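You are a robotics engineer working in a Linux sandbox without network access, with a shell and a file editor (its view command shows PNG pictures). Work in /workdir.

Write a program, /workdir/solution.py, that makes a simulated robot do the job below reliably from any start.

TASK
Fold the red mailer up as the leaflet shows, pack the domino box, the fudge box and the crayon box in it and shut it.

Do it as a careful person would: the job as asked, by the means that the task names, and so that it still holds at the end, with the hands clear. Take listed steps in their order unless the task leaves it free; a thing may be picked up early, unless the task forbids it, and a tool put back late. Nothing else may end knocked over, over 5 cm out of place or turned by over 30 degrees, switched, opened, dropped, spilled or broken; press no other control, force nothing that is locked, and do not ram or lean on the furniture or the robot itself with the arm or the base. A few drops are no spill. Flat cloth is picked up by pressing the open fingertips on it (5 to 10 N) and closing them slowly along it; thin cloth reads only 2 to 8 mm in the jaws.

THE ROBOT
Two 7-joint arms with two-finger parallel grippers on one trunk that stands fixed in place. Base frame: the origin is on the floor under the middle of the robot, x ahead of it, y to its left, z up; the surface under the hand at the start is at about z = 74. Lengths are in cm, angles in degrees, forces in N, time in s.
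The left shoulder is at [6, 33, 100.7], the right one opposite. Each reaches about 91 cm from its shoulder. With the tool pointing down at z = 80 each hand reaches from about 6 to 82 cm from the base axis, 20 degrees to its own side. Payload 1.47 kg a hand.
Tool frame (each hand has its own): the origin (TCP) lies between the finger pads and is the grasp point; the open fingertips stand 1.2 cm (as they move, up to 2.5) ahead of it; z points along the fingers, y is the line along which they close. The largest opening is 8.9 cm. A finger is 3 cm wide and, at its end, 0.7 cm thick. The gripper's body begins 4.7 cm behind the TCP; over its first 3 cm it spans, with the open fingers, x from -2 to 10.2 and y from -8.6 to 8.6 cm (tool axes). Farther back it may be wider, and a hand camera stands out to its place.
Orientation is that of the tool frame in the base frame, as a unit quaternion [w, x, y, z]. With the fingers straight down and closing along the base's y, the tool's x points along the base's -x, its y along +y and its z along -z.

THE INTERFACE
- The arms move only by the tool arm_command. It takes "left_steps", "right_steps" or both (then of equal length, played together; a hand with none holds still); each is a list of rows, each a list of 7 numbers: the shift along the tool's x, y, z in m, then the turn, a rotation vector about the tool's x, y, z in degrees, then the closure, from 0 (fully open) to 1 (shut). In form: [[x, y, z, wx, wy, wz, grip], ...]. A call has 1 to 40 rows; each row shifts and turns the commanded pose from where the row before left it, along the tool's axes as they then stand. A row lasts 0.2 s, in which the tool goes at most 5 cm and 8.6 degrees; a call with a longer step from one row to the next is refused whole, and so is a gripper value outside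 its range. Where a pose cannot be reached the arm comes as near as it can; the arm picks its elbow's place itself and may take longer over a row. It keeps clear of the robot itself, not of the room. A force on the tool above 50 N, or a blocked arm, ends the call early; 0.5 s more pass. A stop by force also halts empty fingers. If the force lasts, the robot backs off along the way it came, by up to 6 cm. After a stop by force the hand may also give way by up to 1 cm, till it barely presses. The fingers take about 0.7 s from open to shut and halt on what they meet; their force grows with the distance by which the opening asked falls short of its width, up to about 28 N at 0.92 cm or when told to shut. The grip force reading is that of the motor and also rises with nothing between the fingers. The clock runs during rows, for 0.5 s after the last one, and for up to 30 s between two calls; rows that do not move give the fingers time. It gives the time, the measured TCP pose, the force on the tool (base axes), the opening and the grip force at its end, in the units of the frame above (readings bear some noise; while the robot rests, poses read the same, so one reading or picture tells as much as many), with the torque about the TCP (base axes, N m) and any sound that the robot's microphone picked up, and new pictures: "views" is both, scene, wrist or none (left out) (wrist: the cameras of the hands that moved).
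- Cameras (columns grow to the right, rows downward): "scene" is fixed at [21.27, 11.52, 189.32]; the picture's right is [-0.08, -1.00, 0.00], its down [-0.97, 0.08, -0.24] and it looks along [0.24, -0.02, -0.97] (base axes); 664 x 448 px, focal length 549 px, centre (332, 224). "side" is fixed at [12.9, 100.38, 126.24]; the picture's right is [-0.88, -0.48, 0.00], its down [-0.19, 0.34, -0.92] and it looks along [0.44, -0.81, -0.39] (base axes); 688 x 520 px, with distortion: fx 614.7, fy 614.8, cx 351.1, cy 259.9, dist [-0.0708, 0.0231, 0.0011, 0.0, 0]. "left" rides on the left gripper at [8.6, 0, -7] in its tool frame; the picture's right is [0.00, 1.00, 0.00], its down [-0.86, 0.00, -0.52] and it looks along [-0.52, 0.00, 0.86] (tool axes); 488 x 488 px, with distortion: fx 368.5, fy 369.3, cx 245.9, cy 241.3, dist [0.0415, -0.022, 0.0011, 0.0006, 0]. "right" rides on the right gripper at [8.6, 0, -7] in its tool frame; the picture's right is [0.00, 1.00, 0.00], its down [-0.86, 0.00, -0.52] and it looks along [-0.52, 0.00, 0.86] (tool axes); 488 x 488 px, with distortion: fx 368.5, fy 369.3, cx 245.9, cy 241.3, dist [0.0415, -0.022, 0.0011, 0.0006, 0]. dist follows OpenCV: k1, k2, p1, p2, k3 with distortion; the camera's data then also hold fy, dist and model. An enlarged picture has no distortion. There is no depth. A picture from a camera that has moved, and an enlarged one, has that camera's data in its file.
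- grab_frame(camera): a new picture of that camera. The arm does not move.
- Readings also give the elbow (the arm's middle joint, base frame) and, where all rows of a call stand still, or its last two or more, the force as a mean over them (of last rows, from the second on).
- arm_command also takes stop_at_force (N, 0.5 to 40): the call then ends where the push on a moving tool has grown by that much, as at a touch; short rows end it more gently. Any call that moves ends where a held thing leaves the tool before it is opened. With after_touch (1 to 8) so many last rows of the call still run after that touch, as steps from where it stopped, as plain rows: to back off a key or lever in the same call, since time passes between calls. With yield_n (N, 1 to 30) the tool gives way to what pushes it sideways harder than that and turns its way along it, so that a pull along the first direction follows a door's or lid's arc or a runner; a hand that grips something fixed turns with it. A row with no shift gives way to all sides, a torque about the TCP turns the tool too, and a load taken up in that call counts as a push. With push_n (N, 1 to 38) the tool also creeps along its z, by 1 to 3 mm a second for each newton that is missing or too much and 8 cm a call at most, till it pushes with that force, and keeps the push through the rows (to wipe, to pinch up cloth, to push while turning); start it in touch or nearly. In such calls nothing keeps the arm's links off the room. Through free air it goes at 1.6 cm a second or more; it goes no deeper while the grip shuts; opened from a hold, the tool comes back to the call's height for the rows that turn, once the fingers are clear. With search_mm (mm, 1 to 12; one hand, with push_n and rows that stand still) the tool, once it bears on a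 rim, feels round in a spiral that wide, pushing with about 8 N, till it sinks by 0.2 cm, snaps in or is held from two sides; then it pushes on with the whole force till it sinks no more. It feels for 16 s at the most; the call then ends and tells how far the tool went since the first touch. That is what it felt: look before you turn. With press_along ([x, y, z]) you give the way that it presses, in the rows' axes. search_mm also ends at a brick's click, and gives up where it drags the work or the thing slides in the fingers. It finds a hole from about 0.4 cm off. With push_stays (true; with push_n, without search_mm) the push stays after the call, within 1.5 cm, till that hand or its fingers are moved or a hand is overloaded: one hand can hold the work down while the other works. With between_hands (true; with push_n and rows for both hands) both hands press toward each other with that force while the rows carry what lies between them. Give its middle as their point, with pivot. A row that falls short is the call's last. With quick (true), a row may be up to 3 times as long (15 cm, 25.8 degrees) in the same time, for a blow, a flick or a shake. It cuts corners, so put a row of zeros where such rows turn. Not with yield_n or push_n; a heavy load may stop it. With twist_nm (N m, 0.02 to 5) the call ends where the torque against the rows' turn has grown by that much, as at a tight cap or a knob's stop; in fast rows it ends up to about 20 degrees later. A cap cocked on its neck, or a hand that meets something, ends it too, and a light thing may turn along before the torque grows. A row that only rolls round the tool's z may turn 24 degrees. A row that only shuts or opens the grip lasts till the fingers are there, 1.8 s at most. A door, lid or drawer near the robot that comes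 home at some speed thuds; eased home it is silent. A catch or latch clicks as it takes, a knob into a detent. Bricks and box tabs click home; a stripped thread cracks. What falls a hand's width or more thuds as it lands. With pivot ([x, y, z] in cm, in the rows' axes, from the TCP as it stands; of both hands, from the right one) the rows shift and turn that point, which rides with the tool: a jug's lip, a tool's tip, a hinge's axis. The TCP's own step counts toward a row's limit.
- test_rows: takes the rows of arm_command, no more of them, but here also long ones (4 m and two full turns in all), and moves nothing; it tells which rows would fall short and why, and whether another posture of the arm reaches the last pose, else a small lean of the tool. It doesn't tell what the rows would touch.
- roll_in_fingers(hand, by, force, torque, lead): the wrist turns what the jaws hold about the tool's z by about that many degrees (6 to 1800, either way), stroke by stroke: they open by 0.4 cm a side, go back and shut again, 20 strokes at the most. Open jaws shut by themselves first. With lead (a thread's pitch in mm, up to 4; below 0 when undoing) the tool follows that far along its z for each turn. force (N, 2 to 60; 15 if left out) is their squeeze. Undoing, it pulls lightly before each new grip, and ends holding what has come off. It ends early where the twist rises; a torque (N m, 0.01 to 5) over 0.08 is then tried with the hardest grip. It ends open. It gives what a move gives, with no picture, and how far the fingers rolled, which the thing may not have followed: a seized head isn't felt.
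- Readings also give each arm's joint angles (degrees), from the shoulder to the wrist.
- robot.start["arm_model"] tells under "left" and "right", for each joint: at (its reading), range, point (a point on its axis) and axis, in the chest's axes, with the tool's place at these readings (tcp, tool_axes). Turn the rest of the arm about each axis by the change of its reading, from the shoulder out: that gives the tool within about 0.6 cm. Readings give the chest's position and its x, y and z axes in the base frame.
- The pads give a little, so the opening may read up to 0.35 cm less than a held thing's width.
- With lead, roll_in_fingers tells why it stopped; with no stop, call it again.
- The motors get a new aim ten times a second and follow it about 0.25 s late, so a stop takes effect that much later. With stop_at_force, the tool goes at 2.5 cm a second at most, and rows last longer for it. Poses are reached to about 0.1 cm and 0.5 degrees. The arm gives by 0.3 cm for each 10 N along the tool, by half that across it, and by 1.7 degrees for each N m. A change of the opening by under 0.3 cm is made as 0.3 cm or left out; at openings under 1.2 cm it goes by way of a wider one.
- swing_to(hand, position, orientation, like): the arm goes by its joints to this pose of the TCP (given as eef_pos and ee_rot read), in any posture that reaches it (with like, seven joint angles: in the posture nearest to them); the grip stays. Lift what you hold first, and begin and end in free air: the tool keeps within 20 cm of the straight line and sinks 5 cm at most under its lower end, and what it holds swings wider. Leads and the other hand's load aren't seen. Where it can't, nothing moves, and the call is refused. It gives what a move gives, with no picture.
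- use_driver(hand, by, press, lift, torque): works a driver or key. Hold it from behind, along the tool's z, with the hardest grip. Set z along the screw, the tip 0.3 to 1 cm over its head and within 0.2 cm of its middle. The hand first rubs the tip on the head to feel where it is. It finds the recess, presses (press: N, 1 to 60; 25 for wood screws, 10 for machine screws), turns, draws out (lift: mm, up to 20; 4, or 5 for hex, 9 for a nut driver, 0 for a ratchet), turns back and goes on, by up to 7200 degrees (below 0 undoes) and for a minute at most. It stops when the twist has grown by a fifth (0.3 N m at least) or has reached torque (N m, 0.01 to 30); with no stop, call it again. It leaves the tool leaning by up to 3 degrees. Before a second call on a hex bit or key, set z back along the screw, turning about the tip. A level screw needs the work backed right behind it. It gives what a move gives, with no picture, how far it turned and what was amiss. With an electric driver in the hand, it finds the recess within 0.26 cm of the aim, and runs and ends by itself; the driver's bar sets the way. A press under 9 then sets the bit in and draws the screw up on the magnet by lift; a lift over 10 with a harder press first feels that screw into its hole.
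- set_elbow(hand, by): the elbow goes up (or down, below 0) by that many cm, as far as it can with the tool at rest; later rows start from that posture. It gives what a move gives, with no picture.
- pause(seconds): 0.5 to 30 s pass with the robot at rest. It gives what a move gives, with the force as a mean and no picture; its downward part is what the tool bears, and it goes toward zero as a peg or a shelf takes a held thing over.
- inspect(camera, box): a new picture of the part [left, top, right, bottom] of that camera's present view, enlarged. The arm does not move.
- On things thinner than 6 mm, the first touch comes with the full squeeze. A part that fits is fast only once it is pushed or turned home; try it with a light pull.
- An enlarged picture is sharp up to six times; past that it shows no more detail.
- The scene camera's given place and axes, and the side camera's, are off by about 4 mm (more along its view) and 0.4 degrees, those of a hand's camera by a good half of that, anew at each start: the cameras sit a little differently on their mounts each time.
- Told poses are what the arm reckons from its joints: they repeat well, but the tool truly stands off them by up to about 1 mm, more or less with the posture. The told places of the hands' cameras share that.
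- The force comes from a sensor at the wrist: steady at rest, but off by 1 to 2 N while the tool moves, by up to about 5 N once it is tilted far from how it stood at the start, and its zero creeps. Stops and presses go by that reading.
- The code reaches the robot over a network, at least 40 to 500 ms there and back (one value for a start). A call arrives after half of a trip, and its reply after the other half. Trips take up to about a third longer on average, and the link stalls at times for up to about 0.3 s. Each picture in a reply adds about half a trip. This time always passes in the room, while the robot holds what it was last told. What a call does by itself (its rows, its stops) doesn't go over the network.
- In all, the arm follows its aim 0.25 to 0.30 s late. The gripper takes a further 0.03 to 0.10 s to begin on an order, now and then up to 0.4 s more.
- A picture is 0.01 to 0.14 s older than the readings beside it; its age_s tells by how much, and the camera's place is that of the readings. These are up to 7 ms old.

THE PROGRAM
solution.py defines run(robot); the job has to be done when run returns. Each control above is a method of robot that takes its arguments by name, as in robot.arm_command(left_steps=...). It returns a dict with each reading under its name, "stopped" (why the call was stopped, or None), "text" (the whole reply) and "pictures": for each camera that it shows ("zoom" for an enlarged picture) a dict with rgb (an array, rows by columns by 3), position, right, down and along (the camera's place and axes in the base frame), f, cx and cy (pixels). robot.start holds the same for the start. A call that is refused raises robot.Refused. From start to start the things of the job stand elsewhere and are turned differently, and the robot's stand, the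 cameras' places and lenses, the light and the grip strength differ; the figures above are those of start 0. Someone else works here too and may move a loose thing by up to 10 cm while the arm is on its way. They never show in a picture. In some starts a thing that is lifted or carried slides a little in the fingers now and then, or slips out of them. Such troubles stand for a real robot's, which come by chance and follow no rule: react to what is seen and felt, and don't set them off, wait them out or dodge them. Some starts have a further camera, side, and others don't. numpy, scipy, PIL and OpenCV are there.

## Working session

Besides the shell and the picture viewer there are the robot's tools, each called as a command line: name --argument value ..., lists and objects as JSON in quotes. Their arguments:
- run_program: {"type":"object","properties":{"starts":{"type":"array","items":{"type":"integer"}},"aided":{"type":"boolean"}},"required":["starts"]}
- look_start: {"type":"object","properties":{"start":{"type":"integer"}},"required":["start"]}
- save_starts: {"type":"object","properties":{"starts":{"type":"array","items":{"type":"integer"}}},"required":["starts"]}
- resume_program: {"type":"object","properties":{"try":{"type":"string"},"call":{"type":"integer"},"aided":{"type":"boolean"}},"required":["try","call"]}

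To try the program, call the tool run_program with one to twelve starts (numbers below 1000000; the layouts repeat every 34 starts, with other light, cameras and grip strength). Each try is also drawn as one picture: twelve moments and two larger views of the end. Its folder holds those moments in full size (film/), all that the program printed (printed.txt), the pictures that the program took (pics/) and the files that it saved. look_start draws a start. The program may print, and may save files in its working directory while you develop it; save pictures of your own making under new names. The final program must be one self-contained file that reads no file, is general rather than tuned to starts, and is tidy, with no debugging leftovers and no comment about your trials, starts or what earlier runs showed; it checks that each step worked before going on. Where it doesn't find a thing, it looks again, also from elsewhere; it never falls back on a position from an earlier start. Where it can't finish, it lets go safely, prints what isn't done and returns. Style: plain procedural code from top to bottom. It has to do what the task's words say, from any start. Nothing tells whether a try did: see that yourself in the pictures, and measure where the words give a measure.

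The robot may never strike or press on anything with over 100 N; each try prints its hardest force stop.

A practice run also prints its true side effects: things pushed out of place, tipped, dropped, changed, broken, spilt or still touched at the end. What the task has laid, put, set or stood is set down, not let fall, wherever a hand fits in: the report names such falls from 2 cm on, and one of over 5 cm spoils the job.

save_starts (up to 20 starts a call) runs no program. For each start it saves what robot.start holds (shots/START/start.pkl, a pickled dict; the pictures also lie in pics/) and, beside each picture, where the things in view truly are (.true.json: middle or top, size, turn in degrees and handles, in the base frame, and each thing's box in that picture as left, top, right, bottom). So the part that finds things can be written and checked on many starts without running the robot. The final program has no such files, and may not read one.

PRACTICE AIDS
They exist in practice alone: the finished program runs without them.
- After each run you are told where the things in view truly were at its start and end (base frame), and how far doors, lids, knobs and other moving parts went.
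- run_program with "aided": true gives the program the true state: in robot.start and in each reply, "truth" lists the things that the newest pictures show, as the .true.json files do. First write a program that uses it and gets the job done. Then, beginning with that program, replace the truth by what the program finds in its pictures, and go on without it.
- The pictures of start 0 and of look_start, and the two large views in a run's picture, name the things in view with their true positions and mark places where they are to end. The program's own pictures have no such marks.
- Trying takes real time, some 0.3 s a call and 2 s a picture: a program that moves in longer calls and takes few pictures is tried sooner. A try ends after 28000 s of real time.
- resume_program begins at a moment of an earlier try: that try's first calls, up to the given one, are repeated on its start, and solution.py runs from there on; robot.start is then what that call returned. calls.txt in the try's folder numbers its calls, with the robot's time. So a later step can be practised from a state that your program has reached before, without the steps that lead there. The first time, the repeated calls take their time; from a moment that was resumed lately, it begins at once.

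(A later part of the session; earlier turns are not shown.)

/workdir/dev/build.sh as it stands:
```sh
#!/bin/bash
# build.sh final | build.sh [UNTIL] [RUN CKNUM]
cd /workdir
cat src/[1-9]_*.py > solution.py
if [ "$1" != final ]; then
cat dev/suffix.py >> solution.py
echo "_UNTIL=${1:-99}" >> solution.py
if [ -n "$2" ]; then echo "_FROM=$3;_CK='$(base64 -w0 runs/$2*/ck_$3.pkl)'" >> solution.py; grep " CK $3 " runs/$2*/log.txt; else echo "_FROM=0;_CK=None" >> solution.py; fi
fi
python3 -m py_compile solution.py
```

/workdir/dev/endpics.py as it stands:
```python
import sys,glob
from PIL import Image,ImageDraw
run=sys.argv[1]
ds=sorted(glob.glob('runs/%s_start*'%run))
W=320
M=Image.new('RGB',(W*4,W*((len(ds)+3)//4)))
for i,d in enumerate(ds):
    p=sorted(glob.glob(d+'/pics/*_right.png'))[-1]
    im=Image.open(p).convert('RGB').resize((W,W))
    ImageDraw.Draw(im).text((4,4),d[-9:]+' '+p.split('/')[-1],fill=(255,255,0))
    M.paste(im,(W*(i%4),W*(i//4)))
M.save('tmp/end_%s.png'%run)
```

```bash
cd /workdir && dev/build.sh final && diff solution.py bak/solution081.py && wc -l solution.py && python3 dev/endpics.py 081
```

```text
1402 solution.py
```

```bash
cd /workdir && cat src/1_*.py src/2_*.py
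```

```text
"""Fold the red mailer, pack the domino, fudge and crayon boxes in it and shut it.

Lengths are in cm, angles in degrees. A "place" is (x, y, yaw) of a frame on the table. The
mailer's frame lies under the middle of its floor, x to its right side, y toward its lid.
A hand's "pose" is (x, y, z, lean, pitch, roll, gap) of the point between its fingertips in the
frame job.place, mirrored for the left hand, so that x always counts toward the hand's own side.
Lean tips the gripper's body toward +x and pitch toward +y. The hand's camera is on the +y side
at roll 0, on the -x side at 90 and on the -y side at 180.
"""
import itertools
import re
from contextlib import suppress
from functools import partial
from types import SimpleNamespace

import cv2
import numpy as np
from scipy.optimize import least_squares
from scipy.spatial.transform import Rotation

LEFT, RIGHT = -1, 1
SIDE = {LEFT: "left", RIGHT: "right"}
POSE_FIELDS = ("x", "y", "z", "lean", "pitch", "roll", "gap")
TABLE_Z = 74.0
FULL_GAP = 8.88
FACING = -90.0  # yaw of the mailer with its front wall toward the robot
ROBOT_STAND_X = 18.0
BEST_WORK_PLACE = (47.0, 0.0)
OVERHANG = 3.0  # of the front wall beyond the table's edge, to get a finger under it
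MOST_OVERHANG = 5.5  # a flap that is wholly off the table droops and catches on the edge
UPRIGHT_ELBOW = [-21, -14, -9, 123, -2, 70, -110]
ARM_FOLDED, ARM_STRETCHED = 13.5, 64.3  # from the shoulder to the wrist

# The table is mapped from above, MAP_SCALE pixels to the cm, rows along x, columns along y.
MAP_CORNER = np.array([5.0, -85.0])
MAP_SHAPE = (240, 350)
MAP_SCALE = 2
OUTLINE_MARGIN = 4  # pixels; it keeps an outline from being matched to an inner crease

BOXES = {"domino box": (11.5, 5.2, "green"),
         "fudge box": (10.5, 4.4, "blue"),
         "crayon box": (9.5, 5.0, "yellow")}
BOX_HEIGHT = 1.6

# The mailer, measured to the middle of the card.
CARD = 0.3
LOOSE, HELD = 35, 5  # how far a crease may stand off the angle that is expected
HALF_WIDTH, HALF_DEPTH = 8.32, 5.15
FRONT_HEIGHT, LID_HINGE_Z, LID_LENGTH = 7.28, 7.47, 9.95
EAR = [(8, 5.45), (12.25, 5.45), (12.68, 5.87), (12.68, 10.65), (10.2, 12.1), (8.15, 12.2)]
WING = [(7.2, 12.67), (8.2, 12.8), (9.24, 13.1), (10.2, 13.6), (11.3, 14.4), (12.54, 15.65),
        (13.55, 16.95), (13.55, 19.5), (7.2, 21.77)]
TUCK = [(6.72, 22.42), (6.7, 26.9), (6.55, 27.7), (6.12, 28.38), (5.4, 28.9), (4.4, 29.1)]

job = SimpleNamespace()


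# ---------------------------------------------------------------- geometry

def cos(angle):
    return np.cos(np.radians(angle))


def sin(angle):
    return np.sin(np.radians(angle))


def bearing(vector):
    return np.degrees(np.arctan2(vector[1], vector[0]))


def wrapped(angle, near=0.0):
    """The same angle, within half a turn of `near`."""
    return near + (angle - near + 180) % 360 - 180


def yaw_matrix(yaw):
    return np.array([[cos(yaw), -sin(yaw), 0], [sin(yaw), cos(yaw), 0], [0, 0, 1]])


def to_base(points, place):
    """Points of a frame on the table, with or without z, in the robot's base frame."""
    n = np.shape(points)[-1]
    return points @ yaw_matrix(place[2])[:n, :n].T + [place[0], place[1], TABLE_Z][:n]


def from_base(points, place):
    n = np.shape(points)[-1]
    return np.subtract(points, [place[0], place[1], TABLE_Z][:n]) @ yaw_matrix(place[2])[:n, :n]


def rectangle(x0, x1, y0, y1):
    return np.array([(x0, y0), (x1, y0), (x1, y1), (x0, y1)], float)


def along_edges(polygon, step=2.0):
    corners = np.array(polygon, float)
    return np.vstack([np.linspace(a, b, int(np.linalg.norm(b - a) / step) + 1, endpoint=False)
                      for a, b in zip(corners, np.roll(corners, -1, axis=0))])


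def prism(polygon, z0, z1):
    return np.array([(x, y, z) for z in (z0, z1) for x, y in polygon])


def mailer_panels():
    """name: (panel it hangs on, a point of the crease, the crease's axis, outline when flat)"""
    def symmetric(half):
        return half + [(-x, y) for x, y in reversed(half)]

    panels = {"floor": (None, (0, 0), (1, 0), symmetric([(8.32, -5.15), (8.32, 5.15)])),
              "front": ("floor", (0, -5.15), (-1, 0), symmetric([(8, -5.15), (8, -12.43)])),
              "back": ("floor", (0, 5.15), (1, 0), symmetric([(8, 5.15), (8, 12.47)])),
              "lid": ("back", (0, 12.47), (1, 0), symmetric([(7.2, 12.47), (7.2, 22.42)])),
              "tuck": ("lid", (0, 22.42), (1, 0), symmetric(TUCK))}
    for sign, side in SIDE.items():
        flaps = [("front ear", "front", [(x, -y) for x, y in EAR]),
                 ("back ear", "back", EAR),
                 ("wing", "lid", WING),
                 ("outer", "floor", rectangle(8.32, 15.62, -5.3, 5.3)),
                 ("top", f"{side} outer", rectangle(15.62, 16.31, -4.9, 4.9)),
                 ("inner", f"{side} top",
                  [(16.31, -4.87), (23.33, -4.55), (23.33, 4.55), (16.31, 4.87)])]
        for name, parent, outline in flaps:
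            panels[f"{side} {name}"] = (parent, (sign * outline[0][0], 0), (0, -sign),
                                        [(sign * x, y) for x, y in outline])
    return panels


PANELS = mailer_panels()
BLANK = [np.array(panel[3]) for panel in PANELS.values()]


def mailer_solids(place, folds):
    """The corners of every panel in the base frame, with the creases at the given angles."""
    frames = {None: (np.eye(3), np.array([0, 0, CARD / 2]))}
    solids = []
    for name, (parent, point, axis, outline) in PANELS.items():
        turn, shift = frames[parent]
        fold = cv2.Rodrigues(np.append(axis, 0) * np.radians(folds.get(name, 0)))[0]
        point = np.append(point, 0)
        turn, shift = frames[name] = turn @ fold, shift + turn @ (point - fold @ point)
        solids.append(to_base(prism(outline, -CARD / 2, CARD / 2) @ turn.T + shift, place))
    return solids


def from_ridge(lid, slope, along, off=0.0):
    """The (y, z) of a point so far along a panel from the tuck flap's crease, and so far off it.

    The angles of the lid and of that panel count from upright toward the front.
    """
    ridge = HALF_DEPTH - LID_LENGTH * sin(lid), LID_HINGE_Z + LID_LENGTH * cos(lid)
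    return ridge + yaw_matrix(slope)[:2, :2] @ (off, along)


def box_outline(name, margin=0.0):
    half_length, half_width = BOXES[name][0] / 2 + margin, BOXES[name][1] / 2 + margin
    return rectangle(-half_length, half_length, -half_width, half_width)


def require(condition, trouble):
    if not condition:
        raise RuntimeError(trouble)


# ---------------------------------------------------------------- moving the hands

def pose(x, y, z, lean=0, pitch=0, roll=90, gap=0):
    return np.array([x, y, z, lean, pitch, roll, gap], float)


def changed(old, **fields):
    return np.array([fields.get(name, value) for name, value in zip(POSE_FIELDS, old)], float)


def shifted(old, **fields):
    return old + [fields.get(name, 0) for name in POSE_FIELDS]


def mirrored(hand, own):
    return own * [hand, 1, 1, hand, 1, hand, 1]


def tool_axes(at):
    tilt = Rotation.from_euler("XYZ", [-at[4], at[3], at[5]], degrees=True).as_matrix()
    return tilt[:, [1, 0, 2]] * [1, 1, -1]


def tool_angles(axes, roll_near):
    """Lean, pitch and roll of a tool with these axes."""
    x, y, z = Rotation.from_matrix(axes[:, [1, 0, 2]] * [1, 1, -1]).as_euler("XYZ", degrees=True)
    return y, -x, wrapped(z, roll_near)


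def tip_length(gap):
    """How far the fingertips stand ahead of the TCP: they swing on an arc as they close."""
    return 5.5 * sin(98.55 - 48.7 * gap / FULL_GAP) - 2.99


def with_jaws(at, gap):
    """The pose that results when only the jaws move."""
    tips = at[:3] + tool_axes(at)[:, 2] * (tip_length(gap) - tip_length(at[6]))
    return pose(*tips, *at[3:6], gap)


def drawn_back(at, distance):
    """The pose with the fingers drawn back along their length."""
    return pose(*(at[:3] - distance * tool_axes(at)[:, 2]), *at[3:])


def tcp_of(hand, at, place):
    at = mirrored(hand, at)
    axes = yaw_matrix(place[2]) @ tool_axes(at)
    return to_base(at[:3], place) - axes[:, 2] * tip_length(at[6]), axes


def pose_of(hand, position, axes, gap):
    tips = from_base(position + axes[:, 2] * tip_length(gap), job.place)
    angles = tool_angles(yaw_matrix(-job.place[2]) @ axes, job.roll[hand] - job.place[2])
    return mirrored(hand, pose(*tips, *angles, gap))


def reading(hand, name):
    return job.reply[f"{SIDE[hand]}_{name}"]


def measured_tcp(hand):
    return (np.array(reading(hand, "eef_pos"), float),
            Rotation.from_quat(np.roll(reading(hand, "ee_rot"), -1)).as_matrix())


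def measured(hand):
    return pose_of(hand, *measured_tcp(hand), reading(hand, "finger_gap"))


def aimed(hand):
    return pose_of(hand, *job.aim[hand], job.gap[hand])


def shoulder(hand):
    return np.array([6.0, -33.0 * hand, 100.7])


def spare_reach(hand, at, place):
    """How much farther the arm could stretch, or fold up, with the hand at this pose."""
    position, axes = tcp_of(hand, at, place)
    arm = position - shoulder(hand)
    along = arm @ axes[:, 2]
    across = np.linalg.norm(arm - along * axes[:, 2])
    to_wrist = np.hypot(along - 25.5, across - 7.6)
    return min(ARM_STRETCHED - to_wrist, to_wrist - ARM_FOLDED)


def within_reach(hand, at):
    """A pose in free air, moved aside if the arm would be near its limits there."""
    options = [shifted(at, x=x, y=y) for x, y in itertools.product((0, -5, 5), repeat=2)]
    return max(options, key=lambda option: min(1.5, spare_reach(hand, option, job.place)))


def row_to(hand, at, place):
    """The row of arm_command that takes the hand's aim to this pose."""
    (old_position, old_axes), (position, axes) = job.aim[hand], tcp_of(hand, at, place)
    job.aim[hand], job.gap[hand], job.roll[hand] = (position, axes), at[6], hand * at[5] + place[2]
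    turn = Rotation.from_matrix(old_axes.T @ axes).as_rotvec(degrees=True)
    closure = np.clip(1 - at[6] / FULL_GAP, 0, 1)
    return np.r_[(position - old_position) @ old_axes / 100, turn, closure].tolist()


def move_hands(hands, stations, step=3.0, touch=None):
    """Go through stations of (place, a pose for each hand) in rows of at most `step` cm.

    With `touch` (N) the move ends where it meets that force, and then returns True.
    """
    path = [np.concatenate([job.place] + [aimed(hand) for hand in hands])]
    for station in stations:
        goal = np.concatenate(station)
        frame, poses = (goal - path[-1])[:3], (goal - path[-1])[3:].reshape(-1, 7)
        way = (np.linalg.norm(poses[:, :3], axis=1).max() + np.linalg.norm(frame[:2])
               + 0.3 * abs(frame[2]))
        turn = np.abs(poses[:, 3:6]).sum(axis=1).max() + abs(frame[2])
        path.extend(np.linspace(path[-1], goal, int(max(way / step, turn / 8)) + 2)[1:])
    path = path[1:]
    options = {"stop_at_force": touch} if touch else {}
    restarts = 0
    while path:
        rows = {f"{SIDE[hand]}_steps": [row_to(hand, point[3 + 7 * i:10 + 7 * i], point[:3])
                                        for point in path[:40]] for i, hand in enumerate(hands)}
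        job.reply = job.robot.arm_command(**rows, **options)
        text = job.reply["text"]
        job.clicks += len(re.findall(r"heard:.*click", text))
        cut = re.search(r"(?:stopped in|out of reach.*?) rows? (\d+)", text)
        done = int(cut.group(1)) if cut else min(40, len(path))
        last = path[done - 1]
        job.place = last[:3]
        if cut or job.reply["stopped"]:
            for i, hand in enumerate(hands):
                job.aim[hand], job.roll[hand] = measured_tcp(hand), hand * last[8 + 7 * i] + last[2]
            if touch and "as much as was asked" in text:
                return True
            restarts += 1
            require("left the tool" in text and restarts < 4,
                    job.reply["stopped"] or "a pose is out of the arm's reach")
            done -= 1
        path = path[done:]
    return False


def move(hand, *poses, step=3.0, touch=None):
    return move_hands([hand], [(job.place, at) for at in poses], step, touch)


def nudge(hand, step=1.0, **fields):
    move(hand, shifted(aimed(hand), **fields), step=step)


def swing(hand, at, place, like):
    position, axes = tcp_of(hand, changed(at, gap=job.gap[hand]), place)
    job.reply = job.robot.swing_to(
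        hand=SIDE[hand], position=position.tolist(), like=list(like),
        orientation=np.roll(Rotation.from_matrix(axes).as_quat(), 1).tolist())
    job.aim[hand], job.roll[hand] = (position, axes), hand * at[5] + place[2]


def settle(hand):
    """Rows are relative, so in free air take out whatever error they have gathered."""
    error = np.abs(measured(hand) - aimed(hand))
    if error[:3].max() > 0.15 or error[3:6].max() > 0.6:
        swing(hand, aimed(hand), job.place, reading(hand, "joint angles"))


def raise_elbow(hand):
    """In free air, put the elbow upright again; a twisted arm can't reach close to the robot."""
    like = np.array(reading(hand, "joint angles"), float)
    like[[0, 2, 4]] = bearing(job.aim[hand][0] - shoulder(hand)), 0, 0
    with suppress(job.robot.Refused):
        swing(hand, aimed(hand), job.place, like.tolist())


def travel(hand, *poses):
    """Move through free air."""
    move(hand, *poses)
    settle(hand)


def park(*hands):
    """Take free hands up and back beside the robot, out of the scene camera's way."""
    for hand in hands:
        for height in (18, 22, 26):
            if aimed(hand)[2] < height:
                move(hand, within_reach(hand, changed(aimed(hand), z=height)))
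            with suppress(job.robot.Refused):
                swing(hand, pose(58, 0, 26), (24, 0, FACING), UPRIGHT_ELBOW)
                break
        else:
            raise RuntimeError(f"the {SIDE[hand]} arm finds no way back")


def set_jaws(hand, gap):
    """Move the jaws alone and return the opening that they reach."""
    move(hand, with_jaws(aimed(hand), gap))
    return reading(hand, "finger_gap")


def pinch(hand, part, bear_down=0.3):
    """Shut the jaws on a part of the mailer; bearing down steadies it on the table."""
    require(set_jaws(hand, 0) > 0.12, f"the fingers missed the {part}")
    nudge(hand, z=-bear_down)


def hold_down(hand, at, depth):
    """Press the card to the table with the closed fingertips."""
    z = CARD + np.abs(tool_axes(at)[2, :2]) @ (1.45, 0.55)
    travel(hand, changed(at, z=z + 3))
    move(hand, changed(at, z=z - depth), step=0.4)


def let_go(hand, gap=3.0):
    set_jaws(hand, gap)
    travel(hand, drawn_back(aimed(hand), 9))
```

```bash
cd /workdir && cat src/6_*.py
```

```text
# ---------------------------------------------------------------- folding
# A crease springs back by half of its largest fold, so each one is folded well past its angle.

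def follow_mailer(*creases):
    require(track_mailer(*creases) or track_mailer(*creases), "the mailer isn't as it should be")


def on_front(angle, gap=0, floor_tilt=0):
    """The jaws round the foot of the front wall; the floor may be tilted about its back edge."""
    y = HALF_DEPTH - 2 * HALF_DEPTH * cos(floor_tilt) - 2 * cos(angle)
    z = CARD / 2 + 2 * HALF_DEPTH * sin(floor_tilt) + 2 * sin(angle)
    return pose(3.5, y, z, pitch=angle - 90, gap=gap)


def raise_front():
    """Scoop the overhanging front wall up, grip it and take the blank to the work place."""
    move(RIGHT, shifted(under_front(0), y=-1.6, z=-0.2), shifted(under_front(0), z=-0.2), step=1)
    move(RIGHT, *map(under_front, range(5, 61, 5)), step=0.6)
    move(RIGHT, under_front(60, depth=5.2), on_front(60, gap=3), on_front(60), step=0.7)
    pinch(RIGHT, "front wall", bear_down=-0.15)
    nudge(LEFT, z=2.5)
    move_hands(SIDE, [(job.work_place, *map(aimed, SIDE))], step=1)
    job.folds["front"] = 60
    follow_mailer()


def behind_lid(angle, x=3.5):
    """The closed fingers against the back of the lid, which levers the back wall to this angle."""
    off = 3.1 * max(0, cos(angle)) + 1.6 * sin(angle) + 0.5 * max(0, -cos(angle))
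    return pose(x, HALF_DEPTH + 20 * cos(angle) + off * sin(angle),
                CARD / 2 + 20 * sin(angle) - off * cos(angle),
                lean=55, pitch=np.interp(angle, (14, 40), (-10, 0)), roll=0)


def raise_back():
    """Start the back crease by tilting the floor, overfold the front wall, then the back wall."""
    tilted = [on_front(60 + 0.7 * tilt, floor_tilt=tilt) for tilt in range(0, 66, 5)]
    hold_down(LEFT, pose(4, 7, 0, lean=45, pitch=10, roll=0), 0.5)
    move(RIGHT, *tilted, *tilted[:5:-1], step=0.8)
    move(LEFT, shifted(aimed(LEFT), z=2), pose(22, 10, 11, lean=45, pitch=10, roll=0))
    move(RIGHT, *tilted[5::-1], step=1)
    move(RIGHT, *map(on_front, [*range(65, 136, 5), 135, 135, *range(130, 84, -5)]))
    job.folds.update(front=85, back=22)
    job.springy = {"back": LOOSE}
    follow_mailer()
    require(job.folds["back"] > 13, "the back wall stays flat")

    hold_down(LEFT, pose(15, 0, 0, lean=40, roll=0), 0.7)
    move(RIGHT, on_front(80))
    let_go(RIGHT, 2.5)
    travel(RIGHT, pose(16, 0, 16, lean=30, roll=45), shifted(behind_lid(14, x=16), y=1, z=8))
    move(RIGHT, behind_lid(14, x=10), behind_lid(14), step=2)
    move(RIGHT, *map(behind_lid, range(16, 143, 2)), step=1.5)
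    move(RIGHT, *map(behind_lid, range(140, 47, -4)), step=1.5)
    travel(RIGHT, behind_lid(48, x=18), pose(20, 0, 18, lean=45, gap=6))
    job.folds.update(front=65, back=60)
    follow_mailer("front")
    require(job.folds["back"] > 45, "the back wall doesn't stay up")


def fold_ears(hand):
    """Push the front and the back ear of one side round, nearly flat against their walls."""
    front = [pose(x, y, 4, lean=30) for x, y in (
        (12.8, -7.8), (12.8, -6), (12.2, -4.2), (10.8, -2.3), (9, -1.4), (7.2, -1.8), (5.8, -2.9),
        (5.5, -3.7))]
    travel(hand, pose(18, -8, 12, lean=30), front[0])
    move(hand, *front, step=0.7)
    move(hand, *front[:3:-1], pose(12, -2, 4, lean=30), step=0.5)

    # The back ear is pushed at its foot, or it would drag the back wall past upright.
    back = [pose(x, y, z, 65, pitch) for x, y, z, pitch in (
        (12.2, 8.4, 2.2, 12), (12.1, 6, 2.2, 12), (11.5, 4.2, 2.2, 12), (10.1, 2.3, 2.4, 4),
        (8.3, 1.6, 3, 0), (6.5, 1.8, 3, 0), (4.8, 3, 2.3, 0), (4.2, 4.1, 2, 0))]
    travel(hand, pose(18, 0, 6, lean=65), pose(17, 8.4, 4, lean=65))
    move(hand, *back, step=0.7)
    move(hand, pose(5, 2.9, 2.5, lean=65), back[5], back[4], pose(13, 2, 4, lean=65), step=0.5)
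    move(hand, pose(20, 0, 10, lean=55))
    job.folds.update({f"{SIDE[hand]} front ear": 88, f"{SIDE[hand]} back ear": 87})


def right_hand_takes_front_wall():
    hold = pose(2.2, -5.32, 5, lean=45, pitch=-2, gap=1.5)
    move(RIGHT, pose(7, -6.5, 11, lean=45, gap=6), changed(hold, y=-6.5, gap=6))
    move(RIGHT, hold, step=0.3)
    pinch(RIGHT, "front wall")
    job.folds["front"] = 88


def left_hand_takes_front_wall(lean):
    hold = pose(2.9, -5.25, 4.1, lean, roll=-90, gap=4)
    travel(LEFT, pose(16, -8, 16, gap=4), changed(hold, x=16, y=-8, z=16),
           shifted(drawn_back(hold, 9), y=-1.8), drawn_back(hold, 5.4))
    move(LEFT, hold, step=1.5)
    pinch(LEFT, "front wall")


def fold_all_ears():
    """One hand always holds the front wall, or the lid's weight would tip the mailer back."""
    right_hand_takes_front_wall()
    nudge(LEFT, step=3, z=8)
    follow_mailer()
    fold_ears(LEFT)
    follow_mailer()
    left_hand_takes_front_wall(lean=25)
    let_go(RIGHT)
    out_of_view = pose(22, -2, 17, lean=45)
    travel(RIGHT, out_of_view)
    follow_mailer()
    fold_ears(RIGHT)
    travel(RIGHT, out_of_view)
    follow_mailer()


def grip_left_ears():
    """Hold both walls upright by their left ears.

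    The palm keeps the front wall up while the right hand pushes the back ear between the jaws.
    """
    for gap in (3, 4.5, 6):
        astride = with_jaws(pose(8, 0.6, 3.2, pitch=-32, roll=180, gap=3), gap)
        travel(RIGHT, pose(20, -3, 18, lean=45, gap=6))
        follow_mailer()
        right_hand_takes_front_wall()
        let_go(LEFT, 1.8)
        move(LEFT, changed(aimed(LEFT), x=20, y=-6, z=17))
        follow_mailer()
        travel(LEFT, pose(16, -3, 16, 0, -15, 180, gap), drawn_back(astride, 11),
               drawn_back(astride, 7))
        move(LEFT, astride, step=1)
        require(move(LEFT, shifted(astride, z=-1.9), step=0.15, touch=5),
                "the palm doesn't come to rest on the front wall")
        nudge(LEFT, z=-0.3)
        let_go(RIGHT)
        travel(RIGHT, pose(20, 0, 18, lean=45), behind_lid(40, x=18), behind_lid(40))
        move(RIGHT, *map(behind_lid, range(44, 89, 2)))
        pinch(LEFT, "left ears", bear_down=0.1)
        move(RIGHT, behind_lid(80), behind_lid(80, x=18))
        travel(RIGHT, pose(22, 0, 16, lean=45))
        job.folds["back"] = 88
        follow_mailer()
        if job.folds["back"] > 73:
            job.folds["back"], job.springy = 89, {"back": HELD}
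            return
    raise RuntimeError("the back wall doesn't stay upright")


def start_side_crease(hand):
    """Pin a side flap while the other hand tips the mailer over it, so that it stays raised."""
    holder = -hand
    rest = aimed(holder)
    crease = np.array([-HALF_WIDTH, 0, CARD / 2])
    arc = []
    for angle in range(0, 46, 5):
        turn = Rotation.from_euler("y", -angle, degrees=True).as_matrix()
        arc.append(pose(*(crease + turn @ (rest[:3] + (0, 0, 0.3) - crease)),
                        *tool_angles(turn @ tool_axes(rest), rest[5]), rest[6]))
    hold_down(hand, pose(13.5, -2.2, 0, lean=60), 0.3)
    move(holder, *arc, *arc[:4:-1], step=1.5)
    move(hand, shifted(aimed(hand), z=1.5), pose(28, -2.2, 8, lean=60))
    move(holder, *arc[4::-1], rest)
    job.folds[f"{SIDE[hand]} outer"] = 17


def close_side(hand):
    """Raise a side flap, roll it over the ears and push its tab home in the floor."""
    def steep(x, z, gap, y=0.3, roll=180):
        return pose(x, y, z, pitch=-14, roll=roll, gap=gap)

    def beside_flap(angle):
        roll, gap = np.interp(angle, (30, 75), (150, 180)), np.interp(angle, (30, 75), (0, 4.5))
        half = 1.5 * sin(roll) - (gap / 2 + 1.35) * cos(roll)
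        z = max(2.2, 15 * sin(angle) - 2.35)
        return steep(HALF_WIDTH + 15 * cos(angle) + half, z, gap, roll=roll)

    def inner_finger_at(x, z, gap):
        return steep(x + 0.6 + gap / 2, z, gap)

    def astride(z, gap):
        return steep(min(8, 8.9 - gap / 2), z, gap, y=0.8)

    travel(hand, changed(beside_flap(0), x=27, z=10), changed(beside_flap(0), x=27))
    move(hand, *map(beside_flap, range(15, 91, 5)))
    move(hand, *(inner_finger_at(HALF_WIDTH - 4.8 * sin(angle) + 0.15 * cos(angle),
                                 7.8 + 4.8 * cos(angle) + 0.15 * sin(angle), 4.5 + angle / 90)
                 for angle in range(10, 91, 10)))
    move(hand, inner_finger_at(3.6, 6, 5.2), inner_finger_at(4, 4.2, 4.5), astride(2.6, 3.8),
         step=0.5)
    clicks = job.clicks
    for _ in range(3):
        move(hand, astride(1.7, 3.8), step=0.5)
        move(hand, astride(0.5, 3.8), step=0.15)  # the palm creases the wall's top
        move(hand, astride(2.7, 3.8), astride(2.7, 2.6), step=0.4)
        for _ in range(5):
            if set_jaws(hand, 0) < 1.15:
                break
            set_jaws(hand, 2.6)
        move(hand, astride(2.7, 1.3))
        if job.clicks == clicks:
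            move(hand, astride(3.7, 1.3))
            move(hand, astride(3.7, 0.5))
            move(hand, astride(1.7, 0.5), step=0.15, touch=25)
            move(hand, astride(measured(hand)[2], 0.5))
        set_jaws(hand, 3)
        if job.clicks > clicks:
            break
    let_go(hand)
    move(hand, steep(7.65, 10, 0, y=0), steep(7.65, 8.5, 0, y=0))
    move(hand, steep(7.65, 7.25, 0, y=0), step=0.15)
    move(hand, steep(7.65, 10, 0, y=0))
    require(job.clicks > clicks, f"the {SIDE[hand]} wall's tab doesn't click home")
    job.folds.update({f"{SIDE[hand]} {panel}": 90 for panel in ("outer", "top", "inner")})


def close_right_side():
    start_side_crease(RIGHT)
    grip_left_ears()
    close_side(RIGHT)


def close_left_side():
    hold = pose(8, 0.3, 3.6, pitch=-14, roll=180, gap=4)
    move(RIGHT, changed(hold, z=10))
    move(RIGHT, hold, step=1.5)
    pinch(RIGHT, "right wall")
    let_go(LEFT)
    travel(LEFT, pose(18, -2, 16, 0, -14, 180), pose(22, -2.2, 12, lean=60))
    start_side_crease(LEFT)
    travel(LEFT, pose(36, -2, 16, lean=15, pitch=-14, roll=120))
    track_mailer()
    close_side(LEFT)


def fold_wing(hand):
    """Turn a wing in with one finger, then squeeze it flat against the upright lid."""
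    def finger_at(x, y, gap):
        return pose(x, y + gap / 2, 11.2, lean=65, gap=gap)

    turn = [finger_at(7.75 + 4.6 * cos(angle), HALF_DEPTH - 4.6 * sin(angle) + 0.75 * cos(angle), 5)
            for angle in range(0, 91, 15)]
    squeeze = [finger_at(7.75 + 4.6 * cos(angle), HALF_DEPTH - 4.6 * sin(angle),
                         0.9 + 4.6 * sin(angle)) for angle in range(100, 161, 15)]
    travel(hand, pose(20, -2, 14, *aimed(hand)[3:]), pose(22, 0, 14, lean=45, gap=5))
    track_mailer()
    travel(hand, finger_at(18, 8, 5), finger_at(12.3, 8, 5))
    move(hand, *turn, *squeeze, step=0.6)
    move(hand, changed(squeeze[-1], y=5, gap=0), step=0.2)
    require(set_jaws(hand, 0) > 0.5, f"the fingers missed the {SIDE[hand]} wing")
    move(hand, *squeeze[::-1], turn[-1], step=0.4)
    move(hand, changed(turn[-1], x=18))
    job.folds[f"{SIDE[hand]} wing"] = 90


def fold_wings():
    fold_wing(LEFT)
    let_go(RIGHT)
    travel(RIGHT, changed(aimed(RIGHT), x=20, z=14))
    follow_mailer()
    left_hand_takes_front_wall(lean=0)
    fold_wing(RIGHT)


def crease_tuck():
    """Grip the tuck flap and bend the lid back under it, which also opens the way for packing."""
    def on_tuck(share, along=3.4, gap=0):
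        return pose(3, *from_ridge(-85 * share, 20 * share, along), 25, -20 * share, 90, gap)

    travel(RIGHT, pose(16, 5, 28, lean=25, gap=5), on_tuck(0, along=10, gap=5))
    move(RIGHT, on_tuck(0, gap=5), step=1.5)
    pinch(RIGHT, "tuck flap", bear_down=-0.2)
    move(RIGHT, *map(on_tuck, np.linspace(0, 1, 18)), step=1)
    move(RIGHT, *map(on_tuck, np.linspace(1, 0.6, 8)), step=1)
    let_go(RIGHT, 4)
    travel(RIGHT, pose(26, 5, 28, gap=4))
    let_go(LEFT)
    travel(LEFT, pose(24, -6, 18, roll=-90, gap=3))
    job.folds.update(front=89.5, back=89.5, lid=-41, tuck=51)
    job.springy = {}
    park(LEFT, RIGHT)
    follow_mailer()
    seen = fit_mailer(scene_picture(job.place, 25), job.place, "lid")
    require(seen and seen.folds["lid"] < -20, "the lid doesn't stay back")
    job.mailer = job.place
```

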